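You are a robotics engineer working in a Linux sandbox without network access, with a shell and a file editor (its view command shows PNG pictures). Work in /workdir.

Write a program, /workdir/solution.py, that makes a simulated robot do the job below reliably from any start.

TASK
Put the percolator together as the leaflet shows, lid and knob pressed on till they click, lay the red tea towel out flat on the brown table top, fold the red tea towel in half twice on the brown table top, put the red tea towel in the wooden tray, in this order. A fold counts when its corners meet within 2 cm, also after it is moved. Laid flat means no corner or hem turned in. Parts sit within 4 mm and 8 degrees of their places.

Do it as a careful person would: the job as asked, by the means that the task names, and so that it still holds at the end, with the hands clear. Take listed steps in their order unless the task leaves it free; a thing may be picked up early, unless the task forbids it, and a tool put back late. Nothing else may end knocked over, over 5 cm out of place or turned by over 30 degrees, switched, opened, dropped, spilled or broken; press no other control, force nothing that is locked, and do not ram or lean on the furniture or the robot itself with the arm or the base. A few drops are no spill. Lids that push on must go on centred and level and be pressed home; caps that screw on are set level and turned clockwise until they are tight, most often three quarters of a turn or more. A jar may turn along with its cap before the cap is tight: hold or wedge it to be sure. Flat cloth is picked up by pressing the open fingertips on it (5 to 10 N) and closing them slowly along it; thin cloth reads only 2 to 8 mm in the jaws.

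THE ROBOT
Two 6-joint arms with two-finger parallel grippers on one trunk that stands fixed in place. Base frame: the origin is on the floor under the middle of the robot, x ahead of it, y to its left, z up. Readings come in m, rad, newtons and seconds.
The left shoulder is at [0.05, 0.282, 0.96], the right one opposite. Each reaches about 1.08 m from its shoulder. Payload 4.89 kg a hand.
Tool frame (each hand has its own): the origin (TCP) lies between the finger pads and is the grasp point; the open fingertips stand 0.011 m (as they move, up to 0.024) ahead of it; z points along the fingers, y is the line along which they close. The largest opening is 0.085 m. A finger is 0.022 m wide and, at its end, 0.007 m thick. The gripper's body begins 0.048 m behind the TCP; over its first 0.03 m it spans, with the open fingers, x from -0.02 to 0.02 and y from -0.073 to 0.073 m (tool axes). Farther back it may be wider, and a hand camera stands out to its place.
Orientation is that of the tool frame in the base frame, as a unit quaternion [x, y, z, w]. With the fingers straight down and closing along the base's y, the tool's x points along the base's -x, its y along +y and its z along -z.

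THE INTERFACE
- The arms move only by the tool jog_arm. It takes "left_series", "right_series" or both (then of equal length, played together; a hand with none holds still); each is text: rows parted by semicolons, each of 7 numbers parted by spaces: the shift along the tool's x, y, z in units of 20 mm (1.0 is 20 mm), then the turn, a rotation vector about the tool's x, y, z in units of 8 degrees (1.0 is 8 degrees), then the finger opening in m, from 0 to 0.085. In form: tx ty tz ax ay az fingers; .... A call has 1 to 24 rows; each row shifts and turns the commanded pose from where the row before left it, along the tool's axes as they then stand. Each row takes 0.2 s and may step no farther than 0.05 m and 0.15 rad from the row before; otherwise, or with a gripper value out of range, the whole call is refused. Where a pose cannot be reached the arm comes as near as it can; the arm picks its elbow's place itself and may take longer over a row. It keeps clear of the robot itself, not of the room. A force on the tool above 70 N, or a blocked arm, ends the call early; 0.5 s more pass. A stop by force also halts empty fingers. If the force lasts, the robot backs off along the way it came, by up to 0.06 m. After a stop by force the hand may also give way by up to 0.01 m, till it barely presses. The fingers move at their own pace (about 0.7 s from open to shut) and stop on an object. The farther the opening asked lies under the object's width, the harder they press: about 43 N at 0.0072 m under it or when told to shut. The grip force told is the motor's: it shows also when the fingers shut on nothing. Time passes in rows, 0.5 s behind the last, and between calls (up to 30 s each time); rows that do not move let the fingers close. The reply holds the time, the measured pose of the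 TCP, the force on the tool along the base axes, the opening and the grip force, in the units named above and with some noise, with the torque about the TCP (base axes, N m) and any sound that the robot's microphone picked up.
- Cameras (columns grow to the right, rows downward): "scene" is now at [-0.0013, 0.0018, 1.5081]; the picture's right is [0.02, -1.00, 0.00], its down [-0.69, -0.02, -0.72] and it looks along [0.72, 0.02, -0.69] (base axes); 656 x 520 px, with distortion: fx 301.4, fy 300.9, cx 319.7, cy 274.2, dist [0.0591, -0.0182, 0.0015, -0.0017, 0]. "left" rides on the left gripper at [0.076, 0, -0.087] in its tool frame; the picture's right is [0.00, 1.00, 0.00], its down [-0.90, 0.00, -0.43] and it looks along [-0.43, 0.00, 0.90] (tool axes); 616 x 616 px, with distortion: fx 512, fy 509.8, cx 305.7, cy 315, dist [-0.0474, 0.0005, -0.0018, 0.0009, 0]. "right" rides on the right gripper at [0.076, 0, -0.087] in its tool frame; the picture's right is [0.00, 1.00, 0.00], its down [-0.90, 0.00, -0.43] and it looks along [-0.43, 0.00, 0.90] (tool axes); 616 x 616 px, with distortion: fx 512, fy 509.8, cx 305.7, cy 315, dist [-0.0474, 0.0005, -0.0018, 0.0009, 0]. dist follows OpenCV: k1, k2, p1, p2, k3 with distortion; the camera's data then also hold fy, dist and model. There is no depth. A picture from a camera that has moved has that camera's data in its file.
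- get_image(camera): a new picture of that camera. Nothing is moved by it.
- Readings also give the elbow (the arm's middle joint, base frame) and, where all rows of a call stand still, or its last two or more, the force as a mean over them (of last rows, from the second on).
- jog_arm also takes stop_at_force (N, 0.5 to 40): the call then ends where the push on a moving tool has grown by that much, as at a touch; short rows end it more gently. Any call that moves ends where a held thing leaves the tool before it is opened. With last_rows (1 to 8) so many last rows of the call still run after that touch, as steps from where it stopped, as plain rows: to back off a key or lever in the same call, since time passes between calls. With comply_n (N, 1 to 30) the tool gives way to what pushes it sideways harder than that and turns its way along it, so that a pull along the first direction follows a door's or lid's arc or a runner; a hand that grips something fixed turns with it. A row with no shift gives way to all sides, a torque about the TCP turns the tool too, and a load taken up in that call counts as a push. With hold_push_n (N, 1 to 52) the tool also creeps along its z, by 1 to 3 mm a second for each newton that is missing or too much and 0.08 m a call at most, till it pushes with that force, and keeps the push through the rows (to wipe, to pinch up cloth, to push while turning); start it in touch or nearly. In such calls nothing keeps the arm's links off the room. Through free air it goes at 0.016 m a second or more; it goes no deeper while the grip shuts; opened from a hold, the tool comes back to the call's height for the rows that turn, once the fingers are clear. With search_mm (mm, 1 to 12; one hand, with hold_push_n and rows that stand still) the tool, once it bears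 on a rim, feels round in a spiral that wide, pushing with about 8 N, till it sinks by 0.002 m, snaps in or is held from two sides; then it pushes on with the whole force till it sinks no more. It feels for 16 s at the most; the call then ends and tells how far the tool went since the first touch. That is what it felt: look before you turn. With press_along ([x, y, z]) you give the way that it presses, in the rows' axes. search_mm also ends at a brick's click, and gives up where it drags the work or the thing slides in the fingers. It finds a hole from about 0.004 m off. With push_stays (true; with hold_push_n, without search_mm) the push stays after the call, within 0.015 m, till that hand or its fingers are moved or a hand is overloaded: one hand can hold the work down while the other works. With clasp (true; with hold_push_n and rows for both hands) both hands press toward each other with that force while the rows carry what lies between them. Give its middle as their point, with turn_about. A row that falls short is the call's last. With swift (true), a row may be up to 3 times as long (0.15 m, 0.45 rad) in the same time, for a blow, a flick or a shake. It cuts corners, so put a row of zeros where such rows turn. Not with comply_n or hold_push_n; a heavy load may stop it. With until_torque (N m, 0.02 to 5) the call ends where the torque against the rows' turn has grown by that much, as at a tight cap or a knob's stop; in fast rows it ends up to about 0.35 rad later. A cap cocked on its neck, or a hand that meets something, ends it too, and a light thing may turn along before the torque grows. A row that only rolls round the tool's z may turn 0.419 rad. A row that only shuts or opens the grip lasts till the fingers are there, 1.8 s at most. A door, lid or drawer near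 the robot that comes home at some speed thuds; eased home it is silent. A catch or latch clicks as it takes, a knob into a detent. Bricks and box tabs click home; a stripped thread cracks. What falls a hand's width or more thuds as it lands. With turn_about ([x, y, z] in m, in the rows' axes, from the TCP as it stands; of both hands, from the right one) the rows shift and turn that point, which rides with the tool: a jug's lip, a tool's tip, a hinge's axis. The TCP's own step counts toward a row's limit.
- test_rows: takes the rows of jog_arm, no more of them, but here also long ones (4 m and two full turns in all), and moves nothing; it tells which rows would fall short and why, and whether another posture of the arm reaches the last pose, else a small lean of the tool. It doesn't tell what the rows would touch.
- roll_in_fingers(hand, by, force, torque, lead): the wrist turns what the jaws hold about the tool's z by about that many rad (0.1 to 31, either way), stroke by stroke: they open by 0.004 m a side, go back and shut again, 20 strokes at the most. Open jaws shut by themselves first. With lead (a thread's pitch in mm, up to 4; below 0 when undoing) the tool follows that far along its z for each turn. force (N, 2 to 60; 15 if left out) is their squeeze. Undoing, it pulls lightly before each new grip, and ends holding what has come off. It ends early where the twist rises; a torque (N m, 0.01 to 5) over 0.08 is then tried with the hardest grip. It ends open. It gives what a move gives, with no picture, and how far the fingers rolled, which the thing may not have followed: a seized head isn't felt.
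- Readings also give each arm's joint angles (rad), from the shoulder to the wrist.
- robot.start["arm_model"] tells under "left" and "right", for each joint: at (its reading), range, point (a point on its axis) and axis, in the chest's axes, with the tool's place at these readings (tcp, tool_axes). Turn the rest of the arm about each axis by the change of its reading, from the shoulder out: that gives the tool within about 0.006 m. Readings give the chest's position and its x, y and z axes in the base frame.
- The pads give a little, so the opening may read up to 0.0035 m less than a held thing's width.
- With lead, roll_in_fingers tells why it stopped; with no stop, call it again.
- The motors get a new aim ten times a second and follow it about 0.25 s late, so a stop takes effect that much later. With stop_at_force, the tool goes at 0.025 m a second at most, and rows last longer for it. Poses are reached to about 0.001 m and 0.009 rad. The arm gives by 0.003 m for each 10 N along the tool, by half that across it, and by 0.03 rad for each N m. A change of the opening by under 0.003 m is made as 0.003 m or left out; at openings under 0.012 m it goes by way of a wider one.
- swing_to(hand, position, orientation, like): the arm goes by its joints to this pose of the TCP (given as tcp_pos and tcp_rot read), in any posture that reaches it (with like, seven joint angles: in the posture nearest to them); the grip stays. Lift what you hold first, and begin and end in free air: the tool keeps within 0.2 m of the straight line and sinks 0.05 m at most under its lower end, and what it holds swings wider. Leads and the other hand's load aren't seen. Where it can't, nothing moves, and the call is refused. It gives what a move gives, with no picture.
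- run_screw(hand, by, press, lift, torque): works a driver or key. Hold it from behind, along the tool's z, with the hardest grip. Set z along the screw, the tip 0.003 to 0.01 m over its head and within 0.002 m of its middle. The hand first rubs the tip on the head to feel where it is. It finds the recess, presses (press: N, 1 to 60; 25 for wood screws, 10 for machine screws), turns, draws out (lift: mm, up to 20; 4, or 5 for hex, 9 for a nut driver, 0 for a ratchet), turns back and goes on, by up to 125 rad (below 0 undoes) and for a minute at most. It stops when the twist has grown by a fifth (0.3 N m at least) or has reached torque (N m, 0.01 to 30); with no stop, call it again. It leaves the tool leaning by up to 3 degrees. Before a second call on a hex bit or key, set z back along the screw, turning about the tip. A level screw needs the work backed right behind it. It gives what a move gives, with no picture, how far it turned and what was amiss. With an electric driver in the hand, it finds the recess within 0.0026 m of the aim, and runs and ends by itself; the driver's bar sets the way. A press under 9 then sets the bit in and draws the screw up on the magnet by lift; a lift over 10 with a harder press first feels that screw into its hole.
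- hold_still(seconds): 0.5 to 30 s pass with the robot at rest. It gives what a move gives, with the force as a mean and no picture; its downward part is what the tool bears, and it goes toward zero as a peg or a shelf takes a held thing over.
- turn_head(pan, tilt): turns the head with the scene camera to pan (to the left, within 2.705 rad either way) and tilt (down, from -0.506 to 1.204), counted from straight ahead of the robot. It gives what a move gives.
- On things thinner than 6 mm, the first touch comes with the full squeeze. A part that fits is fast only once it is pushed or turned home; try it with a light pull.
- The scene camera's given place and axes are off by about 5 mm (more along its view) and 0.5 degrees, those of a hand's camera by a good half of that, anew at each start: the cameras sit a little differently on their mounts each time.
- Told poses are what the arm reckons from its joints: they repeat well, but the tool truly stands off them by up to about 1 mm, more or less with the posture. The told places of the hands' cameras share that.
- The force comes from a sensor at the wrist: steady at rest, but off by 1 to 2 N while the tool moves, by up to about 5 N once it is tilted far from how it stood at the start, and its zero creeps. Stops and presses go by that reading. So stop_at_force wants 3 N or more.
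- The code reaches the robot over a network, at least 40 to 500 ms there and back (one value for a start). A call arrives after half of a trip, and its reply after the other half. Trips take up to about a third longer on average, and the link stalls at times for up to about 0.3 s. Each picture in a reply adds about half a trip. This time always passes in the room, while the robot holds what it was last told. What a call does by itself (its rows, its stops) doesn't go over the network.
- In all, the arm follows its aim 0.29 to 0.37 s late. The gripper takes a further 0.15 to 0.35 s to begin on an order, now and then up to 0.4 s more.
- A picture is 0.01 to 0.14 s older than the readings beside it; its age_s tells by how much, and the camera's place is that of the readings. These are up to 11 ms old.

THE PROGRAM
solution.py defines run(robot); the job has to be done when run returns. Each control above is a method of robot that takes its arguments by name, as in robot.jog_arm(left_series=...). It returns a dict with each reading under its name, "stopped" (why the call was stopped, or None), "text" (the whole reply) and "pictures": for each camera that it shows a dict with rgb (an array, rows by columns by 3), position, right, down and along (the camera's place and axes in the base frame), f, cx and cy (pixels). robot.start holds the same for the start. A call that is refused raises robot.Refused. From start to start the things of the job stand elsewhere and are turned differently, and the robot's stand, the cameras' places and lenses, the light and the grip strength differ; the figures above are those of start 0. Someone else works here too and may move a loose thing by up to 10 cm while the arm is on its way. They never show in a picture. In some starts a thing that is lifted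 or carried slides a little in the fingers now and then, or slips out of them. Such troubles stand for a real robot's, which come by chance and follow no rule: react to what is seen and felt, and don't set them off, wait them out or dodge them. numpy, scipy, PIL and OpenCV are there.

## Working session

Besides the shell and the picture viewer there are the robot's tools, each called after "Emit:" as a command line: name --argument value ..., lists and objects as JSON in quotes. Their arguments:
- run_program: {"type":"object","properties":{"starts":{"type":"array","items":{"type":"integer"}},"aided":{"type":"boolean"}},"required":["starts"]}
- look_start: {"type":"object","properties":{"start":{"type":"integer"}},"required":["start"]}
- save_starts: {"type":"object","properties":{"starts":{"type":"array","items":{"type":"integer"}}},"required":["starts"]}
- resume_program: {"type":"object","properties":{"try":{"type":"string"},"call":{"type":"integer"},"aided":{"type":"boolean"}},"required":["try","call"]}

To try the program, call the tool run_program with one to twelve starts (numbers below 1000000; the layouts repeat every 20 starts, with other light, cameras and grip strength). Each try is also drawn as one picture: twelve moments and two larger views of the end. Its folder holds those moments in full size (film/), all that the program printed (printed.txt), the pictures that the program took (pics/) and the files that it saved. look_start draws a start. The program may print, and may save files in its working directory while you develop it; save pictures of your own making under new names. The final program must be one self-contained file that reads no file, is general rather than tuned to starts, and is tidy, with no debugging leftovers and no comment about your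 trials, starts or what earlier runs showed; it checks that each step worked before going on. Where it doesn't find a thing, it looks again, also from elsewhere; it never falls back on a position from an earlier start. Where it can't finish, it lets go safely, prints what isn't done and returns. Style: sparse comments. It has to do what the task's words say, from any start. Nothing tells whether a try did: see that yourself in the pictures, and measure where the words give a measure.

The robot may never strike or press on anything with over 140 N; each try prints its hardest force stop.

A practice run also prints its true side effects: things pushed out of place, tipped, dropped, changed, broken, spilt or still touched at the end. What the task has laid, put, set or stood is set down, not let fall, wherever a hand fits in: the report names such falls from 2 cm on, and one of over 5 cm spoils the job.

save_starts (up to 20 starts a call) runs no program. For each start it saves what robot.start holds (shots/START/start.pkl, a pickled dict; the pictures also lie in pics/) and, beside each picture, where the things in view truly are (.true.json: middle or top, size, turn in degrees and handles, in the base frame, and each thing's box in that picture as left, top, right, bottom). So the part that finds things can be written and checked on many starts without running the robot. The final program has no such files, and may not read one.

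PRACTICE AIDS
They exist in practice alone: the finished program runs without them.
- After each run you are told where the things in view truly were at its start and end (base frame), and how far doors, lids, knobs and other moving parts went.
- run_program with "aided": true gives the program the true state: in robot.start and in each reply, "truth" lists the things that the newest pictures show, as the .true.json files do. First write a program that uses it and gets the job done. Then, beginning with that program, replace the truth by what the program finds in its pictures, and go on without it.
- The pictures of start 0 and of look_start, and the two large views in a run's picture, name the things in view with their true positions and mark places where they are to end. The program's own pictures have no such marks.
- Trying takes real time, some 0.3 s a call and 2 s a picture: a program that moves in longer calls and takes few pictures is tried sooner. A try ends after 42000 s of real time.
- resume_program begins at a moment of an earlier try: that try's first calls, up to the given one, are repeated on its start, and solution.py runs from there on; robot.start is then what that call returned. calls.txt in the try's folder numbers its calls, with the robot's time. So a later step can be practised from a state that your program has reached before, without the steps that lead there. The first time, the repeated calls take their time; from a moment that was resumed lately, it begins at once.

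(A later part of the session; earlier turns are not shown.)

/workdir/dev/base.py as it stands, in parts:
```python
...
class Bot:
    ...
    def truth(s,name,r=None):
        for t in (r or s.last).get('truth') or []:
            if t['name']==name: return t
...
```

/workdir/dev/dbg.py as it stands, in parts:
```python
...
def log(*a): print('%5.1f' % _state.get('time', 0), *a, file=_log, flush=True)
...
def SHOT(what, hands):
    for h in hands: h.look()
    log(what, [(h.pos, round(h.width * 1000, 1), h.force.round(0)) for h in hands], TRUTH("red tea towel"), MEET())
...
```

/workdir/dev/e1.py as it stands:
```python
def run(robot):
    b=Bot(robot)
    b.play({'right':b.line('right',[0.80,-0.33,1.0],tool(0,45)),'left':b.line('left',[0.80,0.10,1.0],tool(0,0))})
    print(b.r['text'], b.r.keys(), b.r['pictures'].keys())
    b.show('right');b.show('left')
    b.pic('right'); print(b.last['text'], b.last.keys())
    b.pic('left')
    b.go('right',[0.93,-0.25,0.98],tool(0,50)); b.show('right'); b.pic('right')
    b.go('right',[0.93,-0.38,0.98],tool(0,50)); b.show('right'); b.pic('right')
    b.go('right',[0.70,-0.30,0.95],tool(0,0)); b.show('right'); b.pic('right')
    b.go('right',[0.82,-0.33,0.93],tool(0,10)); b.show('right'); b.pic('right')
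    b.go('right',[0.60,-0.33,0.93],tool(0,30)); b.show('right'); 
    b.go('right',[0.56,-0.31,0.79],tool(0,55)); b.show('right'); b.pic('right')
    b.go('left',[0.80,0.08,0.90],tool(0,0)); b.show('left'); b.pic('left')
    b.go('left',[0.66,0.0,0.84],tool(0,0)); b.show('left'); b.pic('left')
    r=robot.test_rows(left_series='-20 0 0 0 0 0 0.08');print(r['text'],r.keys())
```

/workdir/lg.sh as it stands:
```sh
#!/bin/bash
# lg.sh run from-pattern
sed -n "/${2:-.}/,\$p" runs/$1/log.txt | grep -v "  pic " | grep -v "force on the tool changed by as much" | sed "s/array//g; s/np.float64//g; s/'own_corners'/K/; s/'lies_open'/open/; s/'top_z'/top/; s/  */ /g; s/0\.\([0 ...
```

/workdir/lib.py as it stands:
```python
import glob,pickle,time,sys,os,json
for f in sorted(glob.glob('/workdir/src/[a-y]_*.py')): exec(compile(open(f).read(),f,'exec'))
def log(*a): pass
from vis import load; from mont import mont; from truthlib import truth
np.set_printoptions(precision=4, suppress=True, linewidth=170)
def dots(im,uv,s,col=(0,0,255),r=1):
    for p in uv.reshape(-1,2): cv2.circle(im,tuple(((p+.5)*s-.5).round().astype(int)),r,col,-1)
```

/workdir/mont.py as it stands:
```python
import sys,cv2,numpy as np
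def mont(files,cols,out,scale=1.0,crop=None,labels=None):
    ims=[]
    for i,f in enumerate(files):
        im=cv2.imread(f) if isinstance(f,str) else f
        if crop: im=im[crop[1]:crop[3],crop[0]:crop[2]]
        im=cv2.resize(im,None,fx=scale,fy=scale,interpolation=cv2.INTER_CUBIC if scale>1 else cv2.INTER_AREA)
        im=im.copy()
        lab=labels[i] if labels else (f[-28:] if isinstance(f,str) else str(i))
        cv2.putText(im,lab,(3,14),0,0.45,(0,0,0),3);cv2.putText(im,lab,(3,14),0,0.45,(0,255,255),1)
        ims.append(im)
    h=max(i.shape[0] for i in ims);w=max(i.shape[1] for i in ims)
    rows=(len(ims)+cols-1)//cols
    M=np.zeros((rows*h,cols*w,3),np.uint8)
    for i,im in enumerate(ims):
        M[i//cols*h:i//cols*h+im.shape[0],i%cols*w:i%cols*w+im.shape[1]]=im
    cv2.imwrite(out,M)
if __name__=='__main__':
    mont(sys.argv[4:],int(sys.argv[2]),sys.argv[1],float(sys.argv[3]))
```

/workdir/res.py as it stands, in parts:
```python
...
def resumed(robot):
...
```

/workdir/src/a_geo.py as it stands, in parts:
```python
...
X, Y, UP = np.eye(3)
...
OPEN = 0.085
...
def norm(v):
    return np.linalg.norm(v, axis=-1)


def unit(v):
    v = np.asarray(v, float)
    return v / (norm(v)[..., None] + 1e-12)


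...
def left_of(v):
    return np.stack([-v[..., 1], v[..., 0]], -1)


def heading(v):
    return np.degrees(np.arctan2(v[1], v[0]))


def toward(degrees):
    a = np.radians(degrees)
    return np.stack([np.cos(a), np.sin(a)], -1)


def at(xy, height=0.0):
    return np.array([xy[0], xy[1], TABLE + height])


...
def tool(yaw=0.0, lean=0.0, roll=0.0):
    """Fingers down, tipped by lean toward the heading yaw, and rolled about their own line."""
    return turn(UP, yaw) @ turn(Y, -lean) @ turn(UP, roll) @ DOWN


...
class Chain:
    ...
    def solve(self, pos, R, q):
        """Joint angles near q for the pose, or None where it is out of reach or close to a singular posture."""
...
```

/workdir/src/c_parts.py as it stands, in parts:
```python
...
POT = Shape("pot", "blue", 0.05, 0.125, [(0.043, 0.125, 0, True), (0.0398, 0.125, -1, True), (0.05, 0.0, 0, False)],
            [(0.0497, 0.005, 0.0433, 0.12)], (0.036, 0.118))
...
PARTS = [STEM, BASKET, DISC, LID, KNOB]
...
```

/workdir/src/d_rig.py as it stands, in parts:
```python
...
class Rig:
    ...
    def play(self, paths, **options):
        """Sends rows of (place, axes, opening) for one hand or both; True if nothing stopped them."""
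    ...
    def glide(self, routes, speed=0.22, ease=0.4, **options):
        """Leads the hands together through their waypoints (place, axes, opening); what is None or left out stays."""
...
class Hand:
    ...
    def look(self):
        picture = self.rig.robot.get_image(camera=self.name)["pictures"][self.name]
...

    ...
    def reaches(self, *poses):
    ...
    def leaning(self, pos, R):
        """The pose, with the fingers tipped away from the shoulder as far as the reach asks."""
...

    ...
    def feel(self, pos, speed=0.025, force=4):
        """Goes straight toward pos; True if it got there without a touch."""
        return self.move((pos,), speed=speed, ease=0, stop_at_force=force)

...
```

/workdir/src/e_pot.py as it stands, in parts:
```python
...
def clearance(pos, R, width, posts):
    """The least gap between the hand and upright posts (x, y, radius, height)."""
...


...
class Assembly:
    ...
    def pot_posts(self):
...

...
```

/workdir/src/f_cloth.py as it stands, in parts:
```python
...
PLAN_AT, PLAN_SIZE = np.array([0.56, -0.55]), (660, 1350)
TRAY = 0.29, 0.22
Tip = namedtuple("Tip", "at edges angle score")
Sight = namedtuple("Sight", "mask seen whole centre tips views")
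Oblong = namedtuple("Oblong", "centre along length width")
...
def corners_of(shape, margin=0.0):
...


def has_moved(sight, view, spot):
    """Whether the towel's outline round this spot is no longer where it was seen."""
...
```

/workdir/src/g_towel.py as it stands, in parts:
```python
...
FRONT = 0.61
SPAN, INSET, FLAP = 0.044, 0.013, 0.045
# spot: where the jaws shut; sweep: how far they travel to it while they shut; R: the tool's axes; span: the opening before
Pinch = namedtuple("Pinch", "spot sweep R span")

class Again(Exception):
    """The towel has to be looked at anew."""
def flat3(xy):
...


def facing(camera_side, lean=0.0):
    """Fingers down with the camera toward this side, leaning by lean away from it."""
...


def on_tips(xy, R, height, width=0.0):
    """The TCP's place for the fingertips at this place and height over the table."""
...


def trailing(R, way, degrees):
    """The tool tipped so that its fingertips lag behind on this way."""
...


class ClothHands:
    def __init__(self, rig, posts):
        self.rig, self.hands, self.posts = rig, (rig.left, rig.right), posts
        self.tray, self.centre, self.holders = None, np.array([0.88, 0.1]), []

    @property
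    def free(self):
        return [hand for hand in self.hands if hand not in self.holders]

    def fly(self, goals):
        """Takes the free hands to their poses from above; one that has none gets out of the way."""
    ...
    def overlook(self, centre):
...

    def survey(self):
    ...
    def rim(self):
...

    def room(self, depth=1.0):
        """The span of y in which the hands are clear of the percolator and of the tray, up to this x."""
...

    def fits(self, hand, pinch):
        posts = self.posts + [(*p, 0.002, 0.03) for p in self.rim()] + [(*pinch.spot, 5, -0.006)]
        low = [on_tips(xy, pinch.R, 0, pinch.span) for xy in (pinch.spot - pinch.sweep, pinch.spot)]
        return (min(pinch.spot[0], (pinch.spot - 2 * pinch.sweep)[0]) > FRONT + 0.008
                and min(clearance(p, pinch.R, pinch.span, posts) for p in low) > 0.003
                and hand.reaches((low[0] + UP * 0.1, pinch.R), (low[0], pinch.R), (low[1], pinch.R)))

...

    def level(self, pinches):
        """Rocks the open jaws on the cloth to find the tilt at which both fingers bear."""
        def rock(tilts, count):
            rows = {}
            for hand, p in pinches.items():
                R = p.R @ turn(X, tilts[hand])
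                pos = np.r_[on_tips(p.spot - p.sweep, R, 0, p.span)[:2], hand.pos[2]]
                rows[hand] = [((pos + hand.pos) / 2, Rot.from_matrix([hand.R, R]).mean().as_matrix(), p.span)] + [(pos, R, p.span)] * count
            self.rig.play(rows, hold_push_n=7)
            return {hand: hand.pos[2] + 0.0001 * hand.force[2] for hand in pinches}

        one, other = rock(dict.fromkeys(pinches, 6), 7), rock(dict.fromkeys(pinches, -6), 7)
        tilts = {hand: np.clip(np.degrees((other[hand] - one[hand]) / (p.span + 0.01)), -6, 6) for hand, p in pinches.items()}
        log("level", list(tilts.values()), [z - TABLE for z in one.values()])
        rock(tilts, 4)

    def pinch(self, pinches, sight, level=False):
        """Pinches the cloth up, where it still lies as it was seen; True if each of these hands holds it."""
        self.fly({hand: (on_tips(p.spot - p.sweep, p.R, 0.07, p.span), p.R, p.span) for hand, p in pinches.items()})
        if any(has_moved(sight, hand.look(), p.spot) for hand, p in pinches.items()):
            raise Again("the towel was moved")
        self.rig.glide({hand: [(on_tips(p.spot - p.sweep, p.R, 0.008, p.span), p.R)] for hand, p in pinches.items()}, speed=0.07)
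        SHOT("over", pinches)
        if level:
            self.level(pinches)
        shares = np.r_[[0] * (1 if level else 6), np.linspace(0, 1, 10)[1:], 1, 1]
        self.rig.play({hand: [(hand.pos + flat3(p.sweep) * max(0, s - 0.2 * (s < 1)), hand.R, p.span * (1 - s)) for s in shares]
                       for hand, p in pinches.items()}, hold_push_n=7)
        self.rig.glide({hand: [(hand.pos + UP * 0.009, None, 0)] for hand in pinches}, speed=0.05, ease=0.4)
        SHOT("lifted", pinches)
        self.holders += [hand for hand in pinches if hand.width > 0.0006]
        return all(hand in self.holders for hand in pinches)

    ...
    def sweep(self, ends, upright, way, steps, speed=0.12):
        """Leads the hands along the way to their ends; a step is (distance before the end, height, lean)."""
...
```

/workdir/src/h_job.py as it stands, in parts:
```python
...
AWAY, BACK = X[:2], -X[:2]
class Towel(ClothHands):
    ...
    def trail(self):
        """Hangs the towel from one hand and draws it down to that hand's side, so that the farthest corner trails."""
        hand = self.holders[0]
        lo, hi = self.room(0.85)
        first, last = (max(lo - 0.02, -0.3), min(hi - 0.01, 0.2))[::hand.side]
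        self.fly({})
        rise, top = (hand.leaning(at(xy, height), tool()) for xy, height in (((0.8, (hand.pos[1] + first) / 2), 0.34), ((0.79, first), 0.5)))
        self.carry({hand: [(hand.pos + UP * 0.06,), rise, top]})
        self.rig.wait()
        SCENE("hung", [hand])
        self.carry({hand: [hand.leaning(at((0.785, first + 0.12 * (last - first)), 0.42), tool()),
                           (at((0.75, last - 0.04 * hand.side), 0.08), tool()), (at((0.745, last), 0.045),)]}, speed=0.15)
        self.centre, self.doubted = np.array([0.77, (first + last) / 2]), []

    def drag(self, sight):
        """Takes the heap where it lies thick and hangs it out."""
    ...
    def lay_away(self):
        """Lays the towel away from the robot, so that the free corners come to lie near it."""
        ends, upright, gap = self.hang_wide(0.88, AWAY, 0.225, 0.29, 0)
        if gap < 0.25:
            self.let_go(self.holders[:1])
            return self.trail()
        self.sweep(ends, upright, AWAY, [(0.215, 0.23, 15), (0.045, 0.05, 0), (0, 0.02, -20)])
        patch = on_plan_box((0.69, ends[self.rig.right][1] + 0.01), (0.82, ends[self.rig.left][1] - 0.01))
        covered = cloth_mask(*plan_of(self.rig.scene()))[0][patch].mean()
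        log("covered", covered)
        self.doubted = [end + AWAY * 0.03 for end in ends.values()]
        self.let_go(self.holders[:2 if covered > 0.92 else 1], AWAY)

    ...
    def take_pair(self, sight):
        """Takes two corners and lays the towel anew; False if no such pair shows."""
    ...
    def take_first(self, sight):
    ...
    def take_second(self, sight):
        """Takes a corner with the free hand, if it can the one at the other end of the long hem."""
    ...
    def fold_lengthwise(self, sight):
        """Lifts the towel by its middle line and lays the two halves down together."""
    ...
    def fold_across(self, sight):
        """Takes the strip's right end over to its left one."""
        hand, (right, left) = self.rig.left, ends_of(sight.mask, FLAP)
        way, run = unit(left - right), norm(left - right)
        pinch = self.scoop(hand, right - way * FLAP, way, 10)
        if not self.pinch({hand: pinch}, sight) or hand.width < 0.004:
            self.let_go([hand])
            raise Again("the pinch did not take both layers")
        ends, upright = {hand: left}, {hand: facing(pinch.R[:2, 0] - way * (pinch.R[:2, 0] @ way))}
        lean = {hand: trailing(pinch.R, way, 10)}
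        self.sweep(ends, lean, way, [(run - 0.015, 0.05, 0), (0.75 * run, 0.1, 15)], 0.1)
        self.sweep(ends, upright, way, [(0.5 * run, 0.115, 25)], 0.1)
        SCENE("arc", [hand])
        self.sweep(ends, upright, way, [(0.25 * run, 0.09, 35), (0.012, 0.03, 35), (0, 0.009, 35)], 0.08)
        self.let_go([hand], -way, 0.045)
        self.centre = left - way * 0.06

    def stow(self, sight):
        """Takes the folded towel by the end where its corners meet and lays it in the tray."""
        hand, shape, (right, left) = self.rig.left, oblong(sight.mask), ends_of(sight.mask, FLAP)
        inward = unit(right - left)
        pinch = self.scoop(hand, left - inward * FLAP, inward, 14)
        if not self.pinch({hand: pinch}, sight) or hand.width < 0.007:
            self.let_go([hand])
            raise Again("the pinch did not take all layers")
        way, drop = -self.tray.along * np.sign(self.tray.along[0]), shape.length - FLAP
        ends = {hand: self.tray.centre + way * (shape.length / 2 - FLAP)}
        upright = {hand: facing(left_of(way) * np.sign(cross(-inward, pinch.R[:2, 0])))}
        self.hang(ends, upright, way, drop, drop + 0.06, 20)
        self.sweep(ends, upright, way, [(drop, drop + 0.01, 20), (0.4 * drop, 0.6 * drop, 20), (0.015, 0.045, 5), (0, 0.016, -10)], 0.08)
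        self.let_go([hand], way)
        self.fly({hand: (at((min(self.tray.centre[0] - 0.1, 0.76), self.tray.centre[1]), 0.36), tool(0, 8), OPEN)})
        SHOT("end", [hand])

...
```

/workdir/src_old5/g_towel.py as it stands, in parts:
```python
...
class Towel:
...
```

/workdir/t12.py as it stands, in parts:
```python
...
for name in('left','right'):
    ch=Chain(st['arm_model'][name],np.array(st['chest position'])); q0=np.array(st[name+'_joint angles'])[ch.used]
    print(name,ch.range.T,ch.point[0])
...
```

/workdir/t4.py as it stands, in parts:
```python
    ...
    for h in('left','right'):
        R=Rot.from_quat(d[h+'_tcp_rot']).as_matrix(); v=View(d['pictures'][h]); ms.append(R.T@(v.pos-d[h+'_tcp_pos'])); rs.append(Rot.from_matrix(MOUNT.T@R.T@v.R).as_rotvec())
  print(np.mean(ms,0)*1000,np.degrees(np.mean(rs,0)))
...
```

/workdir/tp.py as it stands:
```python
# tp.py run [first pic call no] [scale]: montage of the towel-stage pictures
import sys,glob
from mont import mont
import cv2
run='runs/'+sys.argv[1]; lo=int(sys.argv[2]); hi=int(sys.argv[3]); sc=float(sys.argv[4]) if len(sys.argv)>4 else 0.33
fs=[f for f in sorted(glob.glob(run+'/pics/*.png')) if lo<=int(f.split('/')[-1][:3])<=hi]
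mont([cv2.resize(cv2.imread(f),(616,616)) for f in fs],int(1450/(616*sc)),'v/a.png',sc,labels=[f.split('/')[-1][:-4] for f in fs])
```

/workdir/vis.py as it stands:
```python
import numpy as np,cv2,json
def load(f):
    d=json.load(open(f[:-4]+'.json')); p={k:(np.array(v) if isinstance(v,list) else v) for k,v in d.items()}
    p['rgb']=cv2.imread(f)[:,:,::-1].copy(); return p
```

View /workdir/v/a.png

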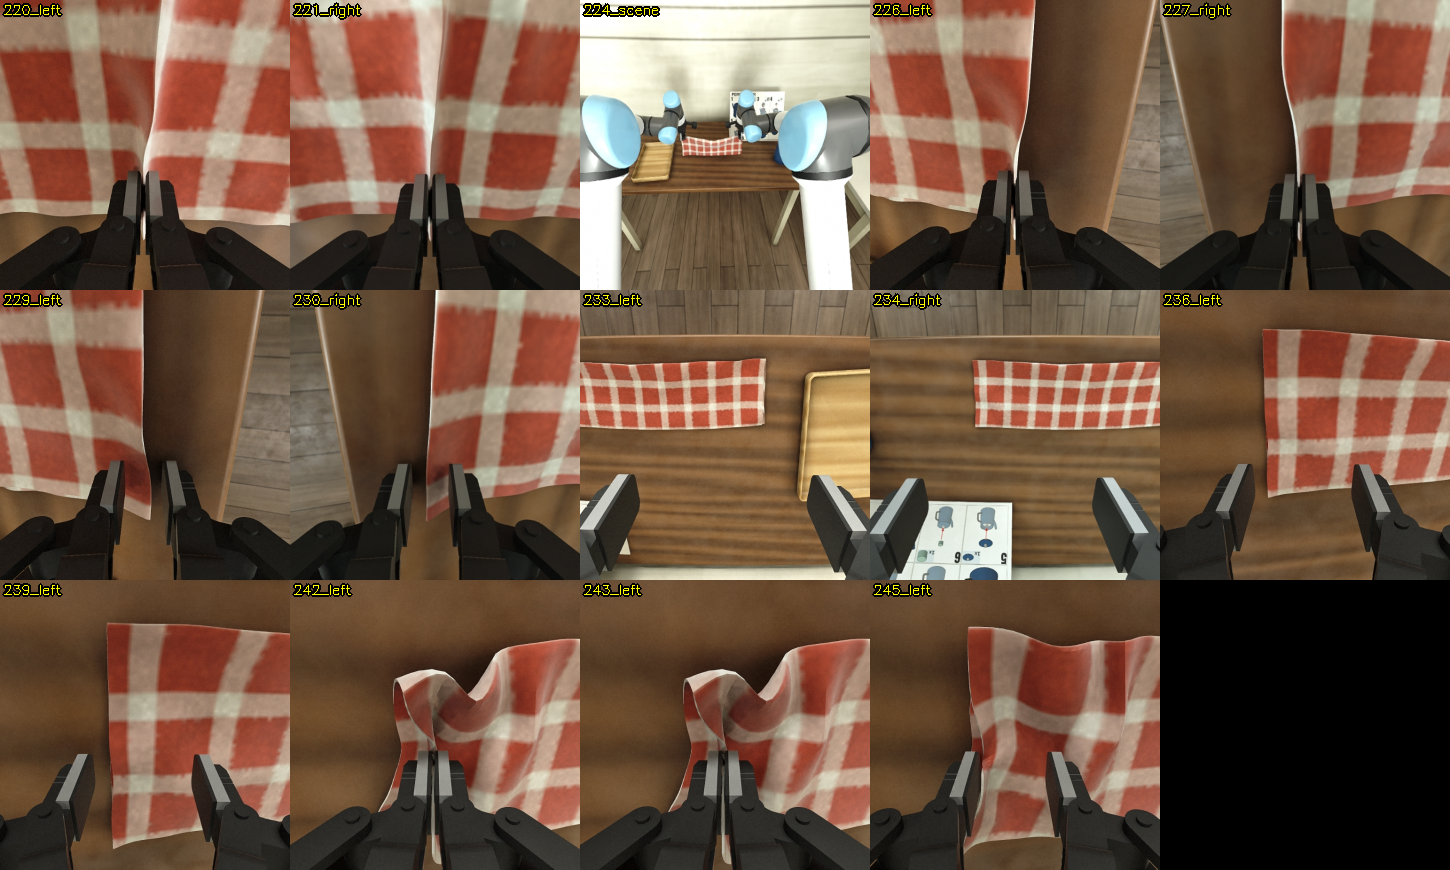

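```bash
cd /workdir
python3 - <<'E'
p='/workdir/src/g_towel.py'; s=open(p).read()
s=s.replace('''# spot: where the jaws shut; sweep: how far they travel to it while they shut; R: the tool's axes; span: the opening before
Pinch = namedtuple("Pinch", "spot sweep R span")''','''# spot: where the jaws shut; sweep: how far they travel to it while they shut; R: the tool's axes; span: the opening before;
# rise: how much higher the inner finger stands than the outer one, which travels
Pinch = namedtuple("Pinch", "spot sweep R span rise")''')
s=s.replace('''class ClothHands:''','''def shutting(pinch, share, height):
    """The tool's pose when this share of the pinch is made."""
    tilt = np.arcsin(min(pinch.rise / (pinch.span * (1 - share) + 0.007), 0.38))
    R = trailing(pinch.R, -pinch.sweep, np.degrees(tilt))
    return on_tips(pinch.spot - pinch.sweep * (1 - share), R, height, pinch.span * (1 - share)), R


class ClothHands:''')
old=s[s.index('        low = [on_tips(xy, pinch.R'):s.index('    def level(')]
new='''        first, last = shutting(pinch, 0, 0), shutting(pinch, 1, 0)
        return (min(pinch.spot[0], (pinch.spot - 2 * pinch.sweep)[0]) > FRONT + 0.008
                and min(clearance(*first, pinch.span, posts), clearance(*last, 0.02, posts)) > 0.003
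                and hand.reaches((first[0] + UP * 0.1, first[1]), first, last))

    def aim(self, hand, spot, sweep, sides, span=SPAN, rise=0.0):
        """A pinch there that the hand can make, with its camera toward one of these sides."""
        options = (Pinch(spot, sweep, facing(side, lean), span, rise) for lean in (0, 10, -10, 20, -20, 30, -30) for side in sides)
        return next((pinch for pinch in options if self.fits(hand, pinch)), None)

    def scoop(self, hand, hem, inward, layers):
        """A pinch that takes all the layers: the outer finger pushes their hems along the table toward the inner one."""
        side = left_of(inward) * -np.sign(left_of(inward)[0])
        pinch = self.aim(hand, hem + FLAP * inward, 0.026 * inward, [side, -side], 0.052, 0.0015 + 0.0016 * layers)
        if pinch is None:
            raise Again("the hem is out of reach")
        return pinch

'''
s=s.replace(old,new)
old=s[s.index('        self.fly({hand: (on_tips(p.spot - p.sweep, p.R, 0.07'):s.index('        self.rig.glide({hand: [(hand.pos + UP * 0.009')]
new='''        self.fly({hand: (*shutting(p, 0, 0.07), p.span) for hand, p in pinches.items()})
        if any(has_moved(sight, hand.look(), p.spot) for hand, p in pinches.items()):
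            raise Again("the towel was moved")
        self.rig.glide({hand: [shutting(p, 0, 0.006)] for hand, p in pinches.items()}, speed=0.07)
        SHOT("over", pinches)
        if level:
            self.level(pinches)
        rows = {hand: [] for hand in pinches}
        for hand, p in pinches.items():
            for share in np.r_[[0] * (1 if level else 7), np.linspace(0, 1, 10)[1:], 1, 1]:
                # The fingers follow their orders later than the arm does.
                made = max(0, share - 0.2 * (share < 1))
                pos, R = shutting(p, made, 0.006 - 0.005 * made) if p.rise else (hand.pos + flat3(p.sweep) * made, hand.R)
                rows[hand].append((pos, R, p.span * (1 - share)))
        self.rig.play(rows, hold_push_n=7)
        SHOT("shut", pinches)
'''
s=s.replace(old,new)
open(p,'w').write(s)
p='/workdir/src/h_job.py'; s=open(p).read()
s=s.replace("self.scoop(hand, right - way * FLAP, way, 10)","self.scoop(hand, right - way * FLAP, way, 2)").replace("inward * FLAP, inward, 14)","inward * FLAP, inward, 4)")
s=s.replace("hand.width < 0.004","hand.width < 0.0032").replace("hand.width < 0.007","hand.width < 0.006")
s=s.replace("        lean = {hand: trailing(pinch.R, way, 10)}\n        self.sweep(ends, lean, way, [(run - 0.015, 0.05, 0),","        self.sweep(ends, {hand: pinch.R}, way, [(run - 0.015, 0.05, -5),")
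open(p,'w').write(s)
E
cat > dev/x4.py <<'E'
def run(robot):
    rig, pot, towel = resumed(robot)
    towel.centre=np.array([0.714,0.03])
    for step in (towel.fold_across, towel.stow):
        for k in range(3):
            try:
                step(towel.survey()); break
            except Again as e: log('AGAIN', e)
        else: return
E
python3 res.py 010_start55 dev/x4.py; sed -n '186,200p' runs/019_start55/calls.txt
```

```text
186 341.4 s get_image
187 345.1 s jog_arm
188 345.3 s get_image
189 345.5 s get_image
190 347.7 s jog_arm
191 347.8 s get_image
192 348.1 s get_image
193 350.2 s jog_arm
194 354.5 s jog_arm
195 354.6 s get_image
196 354.9 s get_image
197 358.8 s jog_arm
198 358.9 s get_image
199 361.3 s jog_arm
200 361.4 s get_image
```

Emit:
resume_program --try "019_start55" --call 194 --aided true

```text
start 55: the program ran to its end; ended at 362 s after 10 calls; force stops 0; side effects: none; picture: runs/020_start55/film.png
truly, at the start (base frame, m): percolator pot middle [0.802, -0.204, 0.802], turned 174.0 degrees; pump stem middle [0.657, 0.053, 0.798], turned -151.0 degrees; grounds basket middle [0.888, -0.45, 0.759], turned -70.0 degrees; spreader disc middle [0.685, -0.053, 0.747], turned 28.0 degrees; percolator lid middle [0.725, -0.394, 0.754], turned 33.0 degrees; lid knob middle [0.671, -0.207, 0.753], turned -172.0 degrees; red tea towel middle [0.901, 0.158, 0.759], its own corners [[0.801, 0.152, 0.741], [0.894, 0.202, 0.741], [1.053, 0.233, 0.741], [0.909, 0.085, 0.741]], 28% lying open; brown table top top [0.91, 0.1, 0.74], turned -90.0 degrees; wooden tray inside top [0.802, 0.432, 0.744], turned -86.0 degrees
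truly, at the end (base frame, m): percolator pot middle [0.802, -0.459, 0.802], turned 173.0 degrees; percolator lid middle [0.804, -0.46, 0.873], turned 46.0 degrees; lid knob middle [0.804, -0.46, 0.89], turned -177.0 degrees; red tea towel middle [0.714, 0.032, 0.743], its own corners [[0.773, -0.176, 0.752], [0.771, -0.174, 0.741], [0.771, 0.243, 0.741], [0.773, 0.237, 0.741]], 52% lying open; brown table top top [0.91, 0.1, 0.74], turned -90.0 degrees; wooden tray inside top [0.802, 0.432, 0.744], turned -86.0 degrees
```

```bash
cd /workdir; ./lg.sh 020_start55 . 330; cat runs/020_start55/printed.txt | tail -5
```

```text
357.1 sight True [.715 .032] [([.641, .237], 92, (0.73)), ([.643, -.175], 85, (0.6)), ([.774, .244], 94, (0.54)), ([0.78, -.179], 85, (0.51))] {K: [[.773, -.176, .752], [.771, -.174, .741], [.771, .243, .741], [.773, .237, .741]], open: 0.52, top: .756}
357.1 AGAIN the hem is out of reach
359.4 sight True [.714 .032 ] [([0.64, .236], 93, (0.64)), ([0.78, -.179], 86, (0.54)), ([.774, .243], 93, (0.54)), ([.643, -.176], 83, (0.39))] {K: [[.773, -.176, .752], [.771, -.174, .741], [.771, .243, .741], [.773, .237, .741]], open: 0.52, top: .756}
359.4 AGAIN the hem is out of reach
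361.6 sight True [.714 .032] [([0.64, .236], 90, (0.77)), ([.644, -.175], 86, (0.55)), ([.773, .243], 96, (0.51)), ([.781, -.179], 84, (0.46))] {K: [[.773, -.176, .752], [.771, -.174, .741], [.771, .243, .741], [.773, .237, .741]], open: 0.52, top: .756}
361.6 AGAIN the hem is out of reach
```

```bash
cd /workdir; sed -i 's/clearance(\*last, 0.02, posts)/clearance(*last, 0, posts)/' src/g_towel.py; cat > t10.py <<'E'
exec(open('lib.py').read())
st=pickle.load(open('shots/15/start.pkl','rb'))
class R0: start=st
rig=Rig(R0); L,R=rig.left,rig.right
pot=Assembly(rig); pot.places[POT.name]=at((0.85,-0.40)); pot.spout=90; pot.done=list(PARTS)
def towel_for(n):
    t=Towel(rig,pot.pot_posts()); T=truth(n)['wooden tray inside']; t.tray=Oblong(np.array(T['top'][:2]),toward(T['yaw']+90),*TRAY); return t
def lean(p): return p and (round(np.degrees(np.arccos(min(1,-p.R[2,2])))),round(heading(p.R[:2,0])))
if __name__=='__main__':
  for n in range(20):
    t=towel_for(n); length=0.42; mid=min(0.03,t.room(0.84)[1]-0.02-length/2); out=[]
    for hem,inw,k in(((0.712,mid-length/2),(0,1.),2),((0.712,mid+length/2),(0,-1.),4)):
        try: out.append(lean(t.scoop(L,np.array(hem),np.array(inw),k)))
        except Again: out.append(None)
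    T=trailing(tool(),Y[:2],35); e=on_tips((0.712,mid+length/2-FLAP),T,0.009)
    print(n,np.round(t.room(),3),np.round(t.room(0.84),3),round(mid,3),out,round(clearance(e,T,0.0,[(*p,0.002,0.03) for p in t.rim()]),3))
E
python3 t10.py
```

```text
0 [-0.24  0.3 ] [-0.24  0.3 ] 0.03 [(10, 180), (0, 180)] 0.038
1 [-0.24  0.3 ] [-0.24  0.3 ] 0.03 [(10, 180), (0, 180)] 0.087
2 [-0.24   0.254] [-0.24  0.3 ] 0.03 [(10, 180), (0, 180)] 0.075
3 [-0.24   0.213] [-0.24   0.219] -0.011 [(20, 180), (0, 180)] 0.015
4 [-0.24   0.227] [-0.24   0.287] 0.03 [(10, 180), (0, 180)] 0.052
5 [-0.24   0.226] [-0.24   0.226] -0.004 [(20, 180), (0, 180)] 0.051
6 [-0.24  0.3 ] [-0.24  0.3 ] 0.03 [(10, 180), (0, 180)] 0.151
7 [-0.24  0.23] [-0.24  0.28] 0.03 [(10, 180), (0, 180)] 0.062
8 [-0.24  0.29] [-0.24  0.29] 0.03 [(10, 180), (0, 180)] 0.105
9 [-0.24  0.19] [-0.24  0.19] -0.04 [(20, 180), (0, 180)] 0.008
10 [-0.24   0.225] [-0.24  0.3 ] 0.03 [(10, 180), (0, 180)] 0.087
11 [-0.24  0.3 ] [-0.24  0.3 ] 0.03 [(10, 180), (0, 180)] 0.032
12 [-0.24   0.235] [-0.24   0.276] 0.03 [(10, 180), (0, 180)] 0.1
13 [-0.24  0.27] [-0.24  0.3 ] 0.03 [(10, 180), (0, 180)] 0.074
14 [-0.24   0.217] [-0.24   0.236] 0.006 [(10, 180), (0, 180)] 0.01
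15 [-0.24   0.282] [-0.24   0.282] 0.03 [(10, 180), (0, 180)] 0.015
16 [-0.24   0.171] [-0.24   0.171] -0.059 [(30, 180), (0, 180)] 0.072
17 [-0.24   0.259] [-0.24   0.262] 0.03 [(10, 180), (0, 180)] 0.006
18 [-0.24   0.292] [-0.24  0.3 ] 0.03 [(10, 180), (0, 180)] 0.068
19 [-0.24  0.3 ] [-0.24  0.3 ] 0.03 [(10, 180), (0, 180)] 0.104
```

```bash
cd /workdir; cat > fake.py <<'E'
# kinematic stand-in for the robot: catches code errors, over-long rows and poses out of reach
exec(open('t10.py').read().split("if __name__")[0])
class Fake:
    class Refused(Exception): pass
    def __init__(s): s.start=dict(st); s.r=dict(st); s.t=0; s.bad=[]; s.grab=0.007; s.low=9
    def jog_arm(s,**kw):
        text=''
        for h in(L,R):
            rows=kw.get(h.name+'_series')
            if not rows: continue
            p=np.array(s.r[h.name+'_tcp_pos'],float); M=Rot.from_quat(s.r[h.name+'_tcp_rot']).as_matrix(); q=np.array(s.r[h.name+'_joint angles'],float)
            rows=[np.array(r.split(),float) for r in rows.split(';')]; assert len(rows)<=24
            for r in rows:
                assert norm(r[:3])*0.02<=0.05 and np.radians(norm(r[3:6])*8)<=0.15 and 0<=r[6]<=0.085,r
                p=p+M@r[:3]*0.02; M=M@Rot.from_rotvec(r[3:6]*8,degrees=True).as_matrix()
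                k=h.chain.solve(p,M,q[h.chain.used])
                if k is None: s.bad.append((h.name,p.round(3).tolist(),round(np.degrees(np.arccos(min(1,-M[2,2]))))))
                else: q[h.chain.used]=k
                s.low=min(s.low,clearance(p,M,r[6],s.posts))
            s.r.update({h.name+'_tcp_pos':p,h.name+'_tcp_rot':Rot.from_matrix(M).as_quat(),h.name+'_joint angles':q,h.name+'_width':r[6] or s.grab})
        s.t+=0.2*len(rows)+0.5
        if kw.get('stop_at_force')==4 and 'left_series' in kw and 'right_series' in kw and norm(s.r['left_tcp_pos']-s.r['right_tcp_pos'])>s.taut: return dict(s.r,text='',stopped='force')
        return dict(s.r,text=text,stopped=None)
    def hold_still(s,seconds): return dict(s.r,text='',stopped=None)
    def get_image(s,camera): return {'pictures':st['pictures']}
def SHOT(*a): pass
SCENE=SHOT
def TRUTH(*a): pass
has_moved=lambda *a:False
def rect(c,l,w,yaw=90):
    m=np.zeros(PLAN_SIZE,np.uint8); k=corners_of(Oblong(np.array(c),toward(yaw),l,w)); cv2.fillPoly(m,[((k-PLAN_AT)*1000)[:,::-1].round().astype(np.int32)],1)
    tips=[Tip(k[i],[unit(k[i-1]-k[i]),unit(k[(i+1)%4]-k[i])],90,0.5) for i in range(4)]
    return Sight(m>0,np.ones(PLAN_SIZE,bool),True,np.array(c),tips,[])
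def trial(n,name,fn,taut=0.36):
    f=Fake(); f.taut=taut; rig.robot=f; rig.reply=f.r; L.asked=R.asked=OPEN; t=towel_for(n); f.posts=t.posts+[(*p,0.002,0.03) for p in t.rim()]
    try: r=fn(t)
    except (Again,Trouble) as e: r=repr(e)
    print(n,name,r,'t=%.0f'%f.t,'gap %.3f'%f.low,len(f.bad),f.bad[:1],f.bad[-1:])
if __name__=='__main__':
  for n in map(int,sys.argv[1:]):
    t=towel_for(n); m=min(0.03,t.room(0.84)[1]-0.23); m2=min(0,t.room()[1]-0.2)
    trial(n,'fold1',lambda t:t.fold_lengthwise(rect((0.775,m2),0.415,0.275)))
    trial(n,'fold2',lambda t:t.fold_across(rect((0.71,m),0.415,0.137)))
    trial(n,'stow',lambda t:t.stow(rect((0.71,m+0.1),0.21,0.137)))
    trial(n,'near',lambda t:t.take_pair(rect((0.775,m2),0.415,0.275)))
    def far(t): t.doubted=[np.array([0.64,m2+y]) for y in(-0.2,0.2)]; return t.take_pair(rect((0.775,m2),0.415,0.275))
    trial(n,'far',far,0.4)
    for y in (0.1,-0.1):
        def first(t):
            s=rect((0.78,y),0.2,0.1,100); t.take_first(s); h=t.holders[0]; t.overlook(t.centre); return h.name,t.take_second(rect((0.76,-0.1*h.side-0.03),0.2,0.1,70))
        trial(n,'first',first,0.4)
    trial(n,'drag',lambda t:t.drag(rect((0.88,0.12),0.2,0.15)))
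E
python3 fake.py 15 16 9
```

```text
15 fold1 None t=20 gap 0.081 0 [] []Traceback (most recent call last):
  File "/workdir/fake.py", line 43, in <module>
    trial(n,'fold2',lambda t:t.fold_across(rect((0.71,m),0.415,0.137)))
    ~~~~~^^^^^^^^^^^^^^^^^^^^^^^^^^^^^^^^^^^^^^^^^^^^^^^^^^^^^^^^^^^^^^
  File "/workdir/fake.py", line 36, in trial
    try: r=fn(t)
           ~~^^^
  File "/workdir/fake.py", line 43, in <lambda>
    trial(n,'fold2',lambda t:t.fold_across(rect((0.71,m),0.415,0.137)))
                             ~~~~~~~~~~~~~^^^^^^^^^^^^^^^^^^^^^^^^^^^^
  File "/workdir/src/h_job.py", line 192, in fold_across
    if not self.pinch({hand: pinch}, sight) or hand.width < 0.0032:
           ~~~~~~~~~~^^^^^^^^^^^^^^^^^^^^^^
  File "/workdir/src/g_towel.py", line 140, in pinch
    self.rig.glide({hand: [shutting(p, 0, 0.006)] for hand, p in pinches.items()}, speed=0.07)
    ~~~~~~~~~~~~~~^^^^^^^^^^^^^^^^^^^^^^^^^^^^^^^^^^^^^^^^^^^^^^^^^^^^^^^^^^^^^^^^^^^^^^^^^^^^
  File "/workdir/src/d_rig.py", line 51, in glide
    return self.play(paths, **options)
           ~~~~~~~~~^^^^^^^^^^^^^^^^^^
  File "/workdir/src/d_rig.py", line 25, in play
    self.reply = self.robot.jog_arm(**series, **options)
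                 ~~~~~~~~~~~~~~~~~~^^^^^^^^^^^^^^^^^^^^^
  File "/workdir/fake.py", line 21, in jog_arm
    s.t+=0.2*len(rows)+0.5
             ~~~^^^^^^
TypeError: object of type 'NoneType' has no len()
```

```bash
cd /workdir; sed -i "s/            rows=kw.get(h.name+'_series')/            if h.name+'_series' not in kw: continue\n            rows=kw[h.name+'_series']/" fake.py; python3 fake.py 15 16 9
```

```text
15 fold1 None t=20 gap 0.081 0 [] []Traceback (most recent call last):
  File "/workdir/fake.py", line 44, in <module>
    trial(n,'fold2',lambda t:t.fold_across(rect((0.71,m),0.415,0.137)))
    ~~~~~^^^^^^^^^^^^^^^^^^^^^^^^^^^^^^^^^^^^^^^^^^^^^^^^^^^^^^^^^^^^^^
  File "/workdir/fake.py", line 37, in trial
    try: r=fn(t)
           ~~^^^
  File "/workdir/fake.py", line 44, in <lambda>
    trial(n,'fold2',lambda t:t.fold_across(rect((0.71,m),0.415,0.137)))
                             ~~~~~~~~~~~~~^^^^^^^^^^^^^^^^^^^^^^^^^^^^
  File "/workdir/src/h_job.py", line 192, in fold_across
    if not self.pinch({hand: pinch}, sight) or hand.width < 0.0032:
           ~~~~~~~~~~^^^^^^^^^^^^^^^^^^^^^^
  File "/workdir/src/g_towel.py", line 151, in pinch
    self.rig.play(rows, hold_push_n=7)
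    ~~~~~~~~~~~~~^^^^^^^^^^^^^^^^^^^^^
  File "/workdir/src/d_rig.py", line 25, in play
    self.reply = self.robot.jog_arm(**series, **options)
                 ~~~~~~~~~~~~~~~~~~^^^^^^^^^^^^^^^^^^^^^
  File "/workdir/fake.py", line 15, in jog_arm
    assert norm(r[:3])*0.02<=0.05 and np.radians(norm(r[3:6])*8)<=0.15 and 0<=r[6]<=0.085,r
           ^^^^^^^^^^^^^^^^^^^^^^^^^^^^^^^^^^^^^^^^^^^^^^^^^^^^^^^^^^^^^^^^^^^^^^^^^^^^^^
AssertionError: [ 0.0347  0.1557  0.2069 -1.3091  0.      0.2308  0.    ]
```

```bash
cd /workdir; python3 - <<'E'
p='/workdir/src/g_towel.py'; s=open(p).read()
old=s[s.index('        rows = {hand: [] for hand in pinches}\n'):s.index('        self.rig.play(rows, hold_push_n=7)\n        SHOT')]
new='''        # The fingers follow their orders two rows later than the arm does.
        shares = np.r_[[0] * (3 if level else 9), np.linspace(0, 1, 10)[1:], 1, 1]
        rows = {hand: [] for hand in pinches}
        for hand, p in pinches.items():
            for made, asked in zip(shares, shares[2:]):
                pos, R = shutting(p, made, 0.006 - 0.005 * made) if p.rise else (hand.pos + flat3(p.sweep) * made, hand.R)
                rows[hand].append((pos, R, p.span * (1 - asked)))
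'''
s=s.replace(old,new).replace("np.linspace(0, 1, 10)[1:], 1, 1]\n        rows","np.linspace(0, 1, 10)[1:], 1, 1, 1]\n        rows")
open(p,'w').write(s)
E
python3 fake.py 15 16 9
```

```text
15 fold1 None t=20 gap 0.081 0 [] []
15 fold2 None t=22 gap 0.016 0 [] []
15 stow None t=27 gap 0.032 0 [] []
15 near True t=35 gap 0.072 0 [] []
15 far True t=34 gap 0.010 0 [] []
15 first ('left', True) t=62 gap 0.010 6 [('left', [0.793, -0.191, 1.19], 35)] [('left', [0.788, -0.243, 1.216], 46)]
15 first ('right', True) t=62 gap 0.010 0 [] []
15 drag None t=21 gap 0.073 6 [('left', [0.794, -0.202, 1.18], 36)] [('left', [0.788, -0.243, 1.216], 46)]
16 fold1 None t=20 gap 0.030 0 [] []
16 fold2 None t=23 gap 0.075 0 [] []
16 stow None t=29 gap 0.040 0 [] []
16 near True t=35 gap 0.043 0 [] []
16 far True t=34 gap 0.032 0 [] []
16 first ('left', True) t=62 gap -0.008 6 [('left', [0.793, -0.191, 1.19], 35)] [('left', [0.788, -0.244, 1.215], 45)]
16 first ('right', True) t=62 gap -0.010 0 [] []
16 drag None t=20 gap 0.055 6 [('left', [0.794, -0.202, 1.18], 36)] [('left', [0.788, -0.244, 1.215], 45)]
9 fold1 None t=20 gap 0.029 0 [] []
9 fold2 None t=22 gap 0.009 0 [] []
9 stow None t=27 gap 0.018 0 [] []
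9 near True t=35 gap 0.021 0 [] []
9 far True t=34 gap 0.003 0 [] []
9 first ('left', True) t=62 gap 0.003 6 [('left', [0.793, -0.191, 1.19], 35)] [('left', [0.788, -0.244, 1.216], 46)]
9 first ('right', True) t=62 gap 0.002 0 [] []
9 drag None t=21 gap 0.011 6 [('left', [0.794, -0.202, 1.18], 36)] [('left', [0.788, -0.244, 1.216], 46)]
```

```bash
cd /workdir; python3 - <<'E'
s=open('fake.py').read()
s=s.replace("s.low=min(s.low,clearance(p,M,r[6],s.posts))","s.low=min(s.low,(round(float(clearance(p,M,r[6],s.posts)),3),h.name,p.round(3).tolist(),round(heading(M[:2,0]))))").replace("s.low=9","s.low=(9,)").replace("'gap %.3f'%f.low","f.low")
open('fake.py','w').write(s)
E
python3 fake.py 16 9 | grep -E "far|first"; python3 - <<'E'
exec(open('/workdir/t10.py').read().split("if __name__")[0])
for x in (0.72,0.76,0.79):
  for h in (0.44,0.5):
    print(x,h,[(y,round(np.degrees(np.arccos(-L.leaning(at((x,y),h),tool())[1][2,2]))),L.reaches(L.leaning(at((x,y),h),tool()))) for y in(-0.15,-0.2,-0.23,-0.26)])
E
```

```text
16 far True t=34 (0.032, 'left', [0.843, 0.171, 0.808], 90) 0 [] []
16 first ('left', True) t=62 (-0.008, 'right', [0.872, -0.229, 0.785], -90) 6 [('left', [0.793, -0.191, 1.19], 35)] [('left', [0.788, -0.244, 1.215], 45)]
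16 first ('right', True) t=62 (-0.01, 'right', [0.88, -0.229, 0.788], -90) 0 [] []
9 far True t=34 (0.003, 'right', [0.872, -0.21, 0.785], -90) 0 [] []
9 first ('left', True) t=62 (0.003, 'right', [0.872, -0.21, 0.785], -90) 6 [('left', [0.793, -0.191, 1.19], 35)] [('left', [0.788, -0.244, 1.216], 46)]
9 first ('right', True) t=62 (0.002, 'right', [0.88, -0.21, 0.788], -90) 0 [] []
0.72 0.44 [(-0.15, 24, True), (-0.2, 32, True), (-0.23, 32, True), (-0.26, 40, True)]
0.72 0.5 [(-0.15, 32, True), (-0.2, 32, True), (-0.23, 40, True), (-0.26, 48, True)]
0.76 0.44 [(-0.15, 24, True), (-0.2, 32, True), (-0.23, 40, True), (-0.26, 40, True)]
0.76 0.5 [(-0.15, 32, True), (-0.2, 40, True), (-0.23, 48, True), (-0.26, 48, True)]
0.79 0.44 [(-0.15, 32, True), (-0.2, 40, True), (-0.23, 48, True), (-0.26, 48, True)]
0.79 0.5 [(-0.15, 40, True), (-0.2, 48, True), (-0.23, 48, True), (-0.26, 48, False)]
```

```bash
cd /workdir; python3 - <<'E'
p='/workdir/src/g_towel.py'; s=open(p).read()
s=s.replace('''    def fits(self, hand, pinch):
        posts = self.posts + [(*p, 0.002, 0.03) for p in self.rim()] + [(*pinch.spot, 5, -0.006)]
''','''    def obstacles(self):
        return self.posts + [(*p, 0.002, 0.03) for p in self.rim()]

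    def fits(self, hand, pinch):
        posts = self.obstacles() + [(*pinch.spot, 5, -0.006)]
''')
open(p,'w').write(s)
p='/workdir/src/h_job.py'; s=open(p).read()
s=s.replace("(max(lo - 0.02, -0.3), min(hi - 0.01, 0.2))","(max(lo, -0.25), min(hi - 0.01, 0.2))")
s=s.replace("(((0.8, (hand.pos[1] + first) / 2), 0.34), ((0.79, first), 0.5)))","(((0.78, (hand.pos[1] + first) / 2), 0.34), ((0.76, first), 0.49)))")
s=s.replace("at((0.785, first + 0.12","at((0.765, first + 0.12")
s=s.replace('''            return self.trail()
        self.sweep(ends, upright, AWAY''','''            return self.trail()
        for hand, end in ends.items():
            R = trailing(upright[hand], AWAY, -20)
            while abs(end[1]) > 0.1 and clearance(on_tips(end, R, 0.02), R, 0.035, self.obstacles()) < 0.012:
                end[1] -= 0.005 * hand.side
        self.sweep(ends, upright, AWAY''')
open(p,'w').write(s)
E
python3 fake.py 16 9 15 5| grep -E "far|first|drag"; python3 res.py 010_start55 dev/x4.py
```

```text
16 far True t=34 (0.032, 'left', [0.843, 0.171, 0.808], 90) 0 [] []
16 first ('left', True) t=62 (0.014, 'left', [0.754, 0.177, 0.768], 100) 0 [] []
16 first ('right', True) t=62 (0.015, 'right', [0.872, -0.194, 0.785], -90) 0 [] []
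16 drag None t=20 (0.055, 'left', [0.745, 0.161, 0.785], 180) 0 [] []
9 far True t=34 (0.009, 'right', [0.856, -0.197, 0.768], -90) 0 [] []
9 first ('left', True) t=62 (0.015, 'right', [0.872, -0.195, 0.785], -90) 0 [] []
9 first ('right', True) t=62 (0.015, 'right', [0.872, -0.195, 0.785], -90) 0 [] []
9 drag None t=20 (0.011, 'left', [0.745, 0.18, 0.785], 180) 0 [] []
15 far True t=34 (0.015, 'right', [0.872, -0.195, 0.785], -90) 0 [] []
15 first ('left', True) t=62 (0.015, 'right', [0.872, -0.195, 0.785], -90) 0 [] []
15 first ('right', True) t=62 (0.014, 'right', [0.884, -0.195, 0.79], -90) 0 [] []
15 drag None t=20 (0.073, 'left', [0.745, 0.2, 0.785], -180) 0 [] []
5 far True t=34 (0.015, 'right', [0.872, -0.195, 0.785], -90) 0 [] []
5 first ('left', True) t=62 (0.015, 'right', [0.872, -0.195, 0.785], -90) 0 [] []
5 first ('right', True) t=62 (0.014, 'right', [0.884, -0.195, 0.79], -90) 0 [] []
5 drag None t=20 (0.045, 'left', [0.745, 0.2, 0.785], -180) 0 [] []
```

Emit:
resume_program --try "019_start55" --call 194 --aided true

```text
start 55: the program ran to its end; ended at 407 s after 34 calls; force stops 0; side effects: none; picture: runs/021_start55/film.png
truly, at the start (base frame, m): percolator pot middle [0.802, -0.204, 0.802], turned 174.0 degrees; pump stem middle [0.657, 0.053, 0.798], turned -151.0 degrees; grounds basket middle [0.888, -0.45, 0.759], turned -70.0 degrees; spreader disc middle [0.685, -0.053, 0.747], turned 28.0 degrees; percolator lid middle [0.725, -0.394, 0.754], turned 33.0 degrees; lid knob middle [0.671, -0.207, 0.753], turned -172.0 degrees; red tea towel middle [0.901, 0.158, 0.759], its own corners [[0.801, 0.152, 0.741], [0.894, 0.202, 0.741], [1.053, 0.233, 0.741], [0.909, 0.085, 0.741]], 28% lying open; brown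 table top top [0.91, 0.1, 0.74], turned -90.0 degrees; wooden tray inside top [0.802, 0.432, 0.744], turned -86.0 degrees
truly, at the end (base frame, m): percolator pot middle [0.802, -0.459, 0.802], turned 173.0 degrees; percolator lid middle [0.804, -0.46, 0.873], turned 46.0 degrees; lid knob middle [0.804, -0.46, 0.89], turned -177.0 degrees; red tea towel middle [0.712, 0.035, 0.744], its own corners [[0.765, -0.168, 0.744], [0.758, -0.159, 0.741], [0.772, 0.242, 0.741], [0.774, 0.235, 0.741]], 48% lying open; brown table top top [0.91, 0.1, 0.74], turned -90.0 degrees; wooden tray inside top [0.802, 0.432, 0.744], turned -86.0 degrees; wooden tray middle [0.802, 0.432, 0.755], turned -86.0 degrees
```

```bash
cd /workdir; ./lg.sh 021_start55 . 250 | grep -v sight; python3 tp.py 021_start55 230 300 0.39
```

```text
361.2 moved? 0.0 0.09 0.35 11729 1754
363.8 over [(([ .709, -.158, .769]), 52.4, ([0., 0., 0.]))] {K: [[.773, -.176, .752], [.771, -.174, .741], [.771, .243, .741], [.773, .237, .741]], open: 0.52, top: .756} MEET [ 6 11 411 413 417 419]
369.2 shut [(([ .709, -.142, .766]), 2.0, ([ 0., -3., 6.]))] {K: [[.747, -.171, .752], [.759, -.158, .741], [.772, .243, .741], [.774, .236, .741]], open: 0.47, top: .767} MEET [ 7 21 394 401 408 415]
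370.9 lifted [(([ .709, -.139, .770]), 2.0, ([-0., 1., 1.]))] {K: [[.747, -.169, .751], [.759, -.156, .741], [.772, .243, .741], [.774, .236, .741]], open: 0.47, top: 0.77} MEET [ 7 20 392 399 406 413]
370.9 down [(([ .709, -.139, .770]), 2.0, ([-0., 1., 1.]))] {K: [[.747, -.169, .751], [.759, -.156, .741], [.772, .243, .741], [.774, .236, .741]], open: 0.47, top: 0.77} MEET [ 7 20 392 399 406 413]
374.3 opened [(([ .709, -.139, .772]), 35.6, ([-1., 1., 4.]))] {K: [[.758, -.176, .746], [.763, -.168, .741], [.772, .243, .741], [.774, .236, .741]], open: 0.49, top: .758} MEET [ 7 11 404 411 412 419]
376.6 AGAIN the pinch did not take both layers
384.0 moved? 0.0 0.09 0.35 11162 890
386.5 over [(([ .708, -.142 , .769]), 52.0, ([-1., -1., 1.]))] {K: [[0.76, -.177, .743], [.763, -.168, .741], [.772, .243, .741], [.774, .236, .741]], open: 0.49, top: .758} MEET [ 7 10 404 411 413 420]
391.6 shut [(([ .707, -.127, .765]), 2.8, ([-0., -3., 9.]))] {K: [[.756, -0.16, .756], [.751, -.154, .741], [.772, .242, .741], [.774, .235, .741]], open: 0.47, top: .768} MEET [ 7 17 390 396 397 403]
393.3 lifted [(([ .708, -.125, .770]), 2.8, ([-1., 1., 0.]))] {K: [[.758, -.156, 0.76], [.751, -.151, .746], [.772, .242, .741], [.774, .235, .741]], open: 0.47, top: .774} MEET [ 7 16 387 392 394 399]
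393.3 down [(([ .708, -.125, .770]), 2.8, ([-1., 1., 0.]))] {K: [[.758, -.156, 0.76], [.752, -.151, .746], [.772, .242, .741], [.774, .235, .741]], open: 0.47, top: .774} MEET [ 7 16 387 392 394 399]
396.8 opened [(([ .708, -.125, .770]), 35.6, ([-1., 1., 0.]))] {K: [[.761, -.167, .741], [.756, -.158, .741], [.772, .242, .741], [.774, .235, .741]], open: 0.48, top: .766} MEET [ 7 10 393 400 402 409]
398.9 !! 30 ['left hand out of reach, approached as far as the arm can: row 5 (row 5: joint 3 at its end (1 is at the shoulder); short by 0.01 m and 0.0 rad)']
398.9 AGAIN the pinch did not take both layers
400.1 !! 31 ['left hand out of reach, approached as far as the arm can: row 2 (row 2: joint 3 at its end (1 is at the shoulder); short by .011 m and 0.0 rad)']
406.8 AGAIN the way was blocked
```

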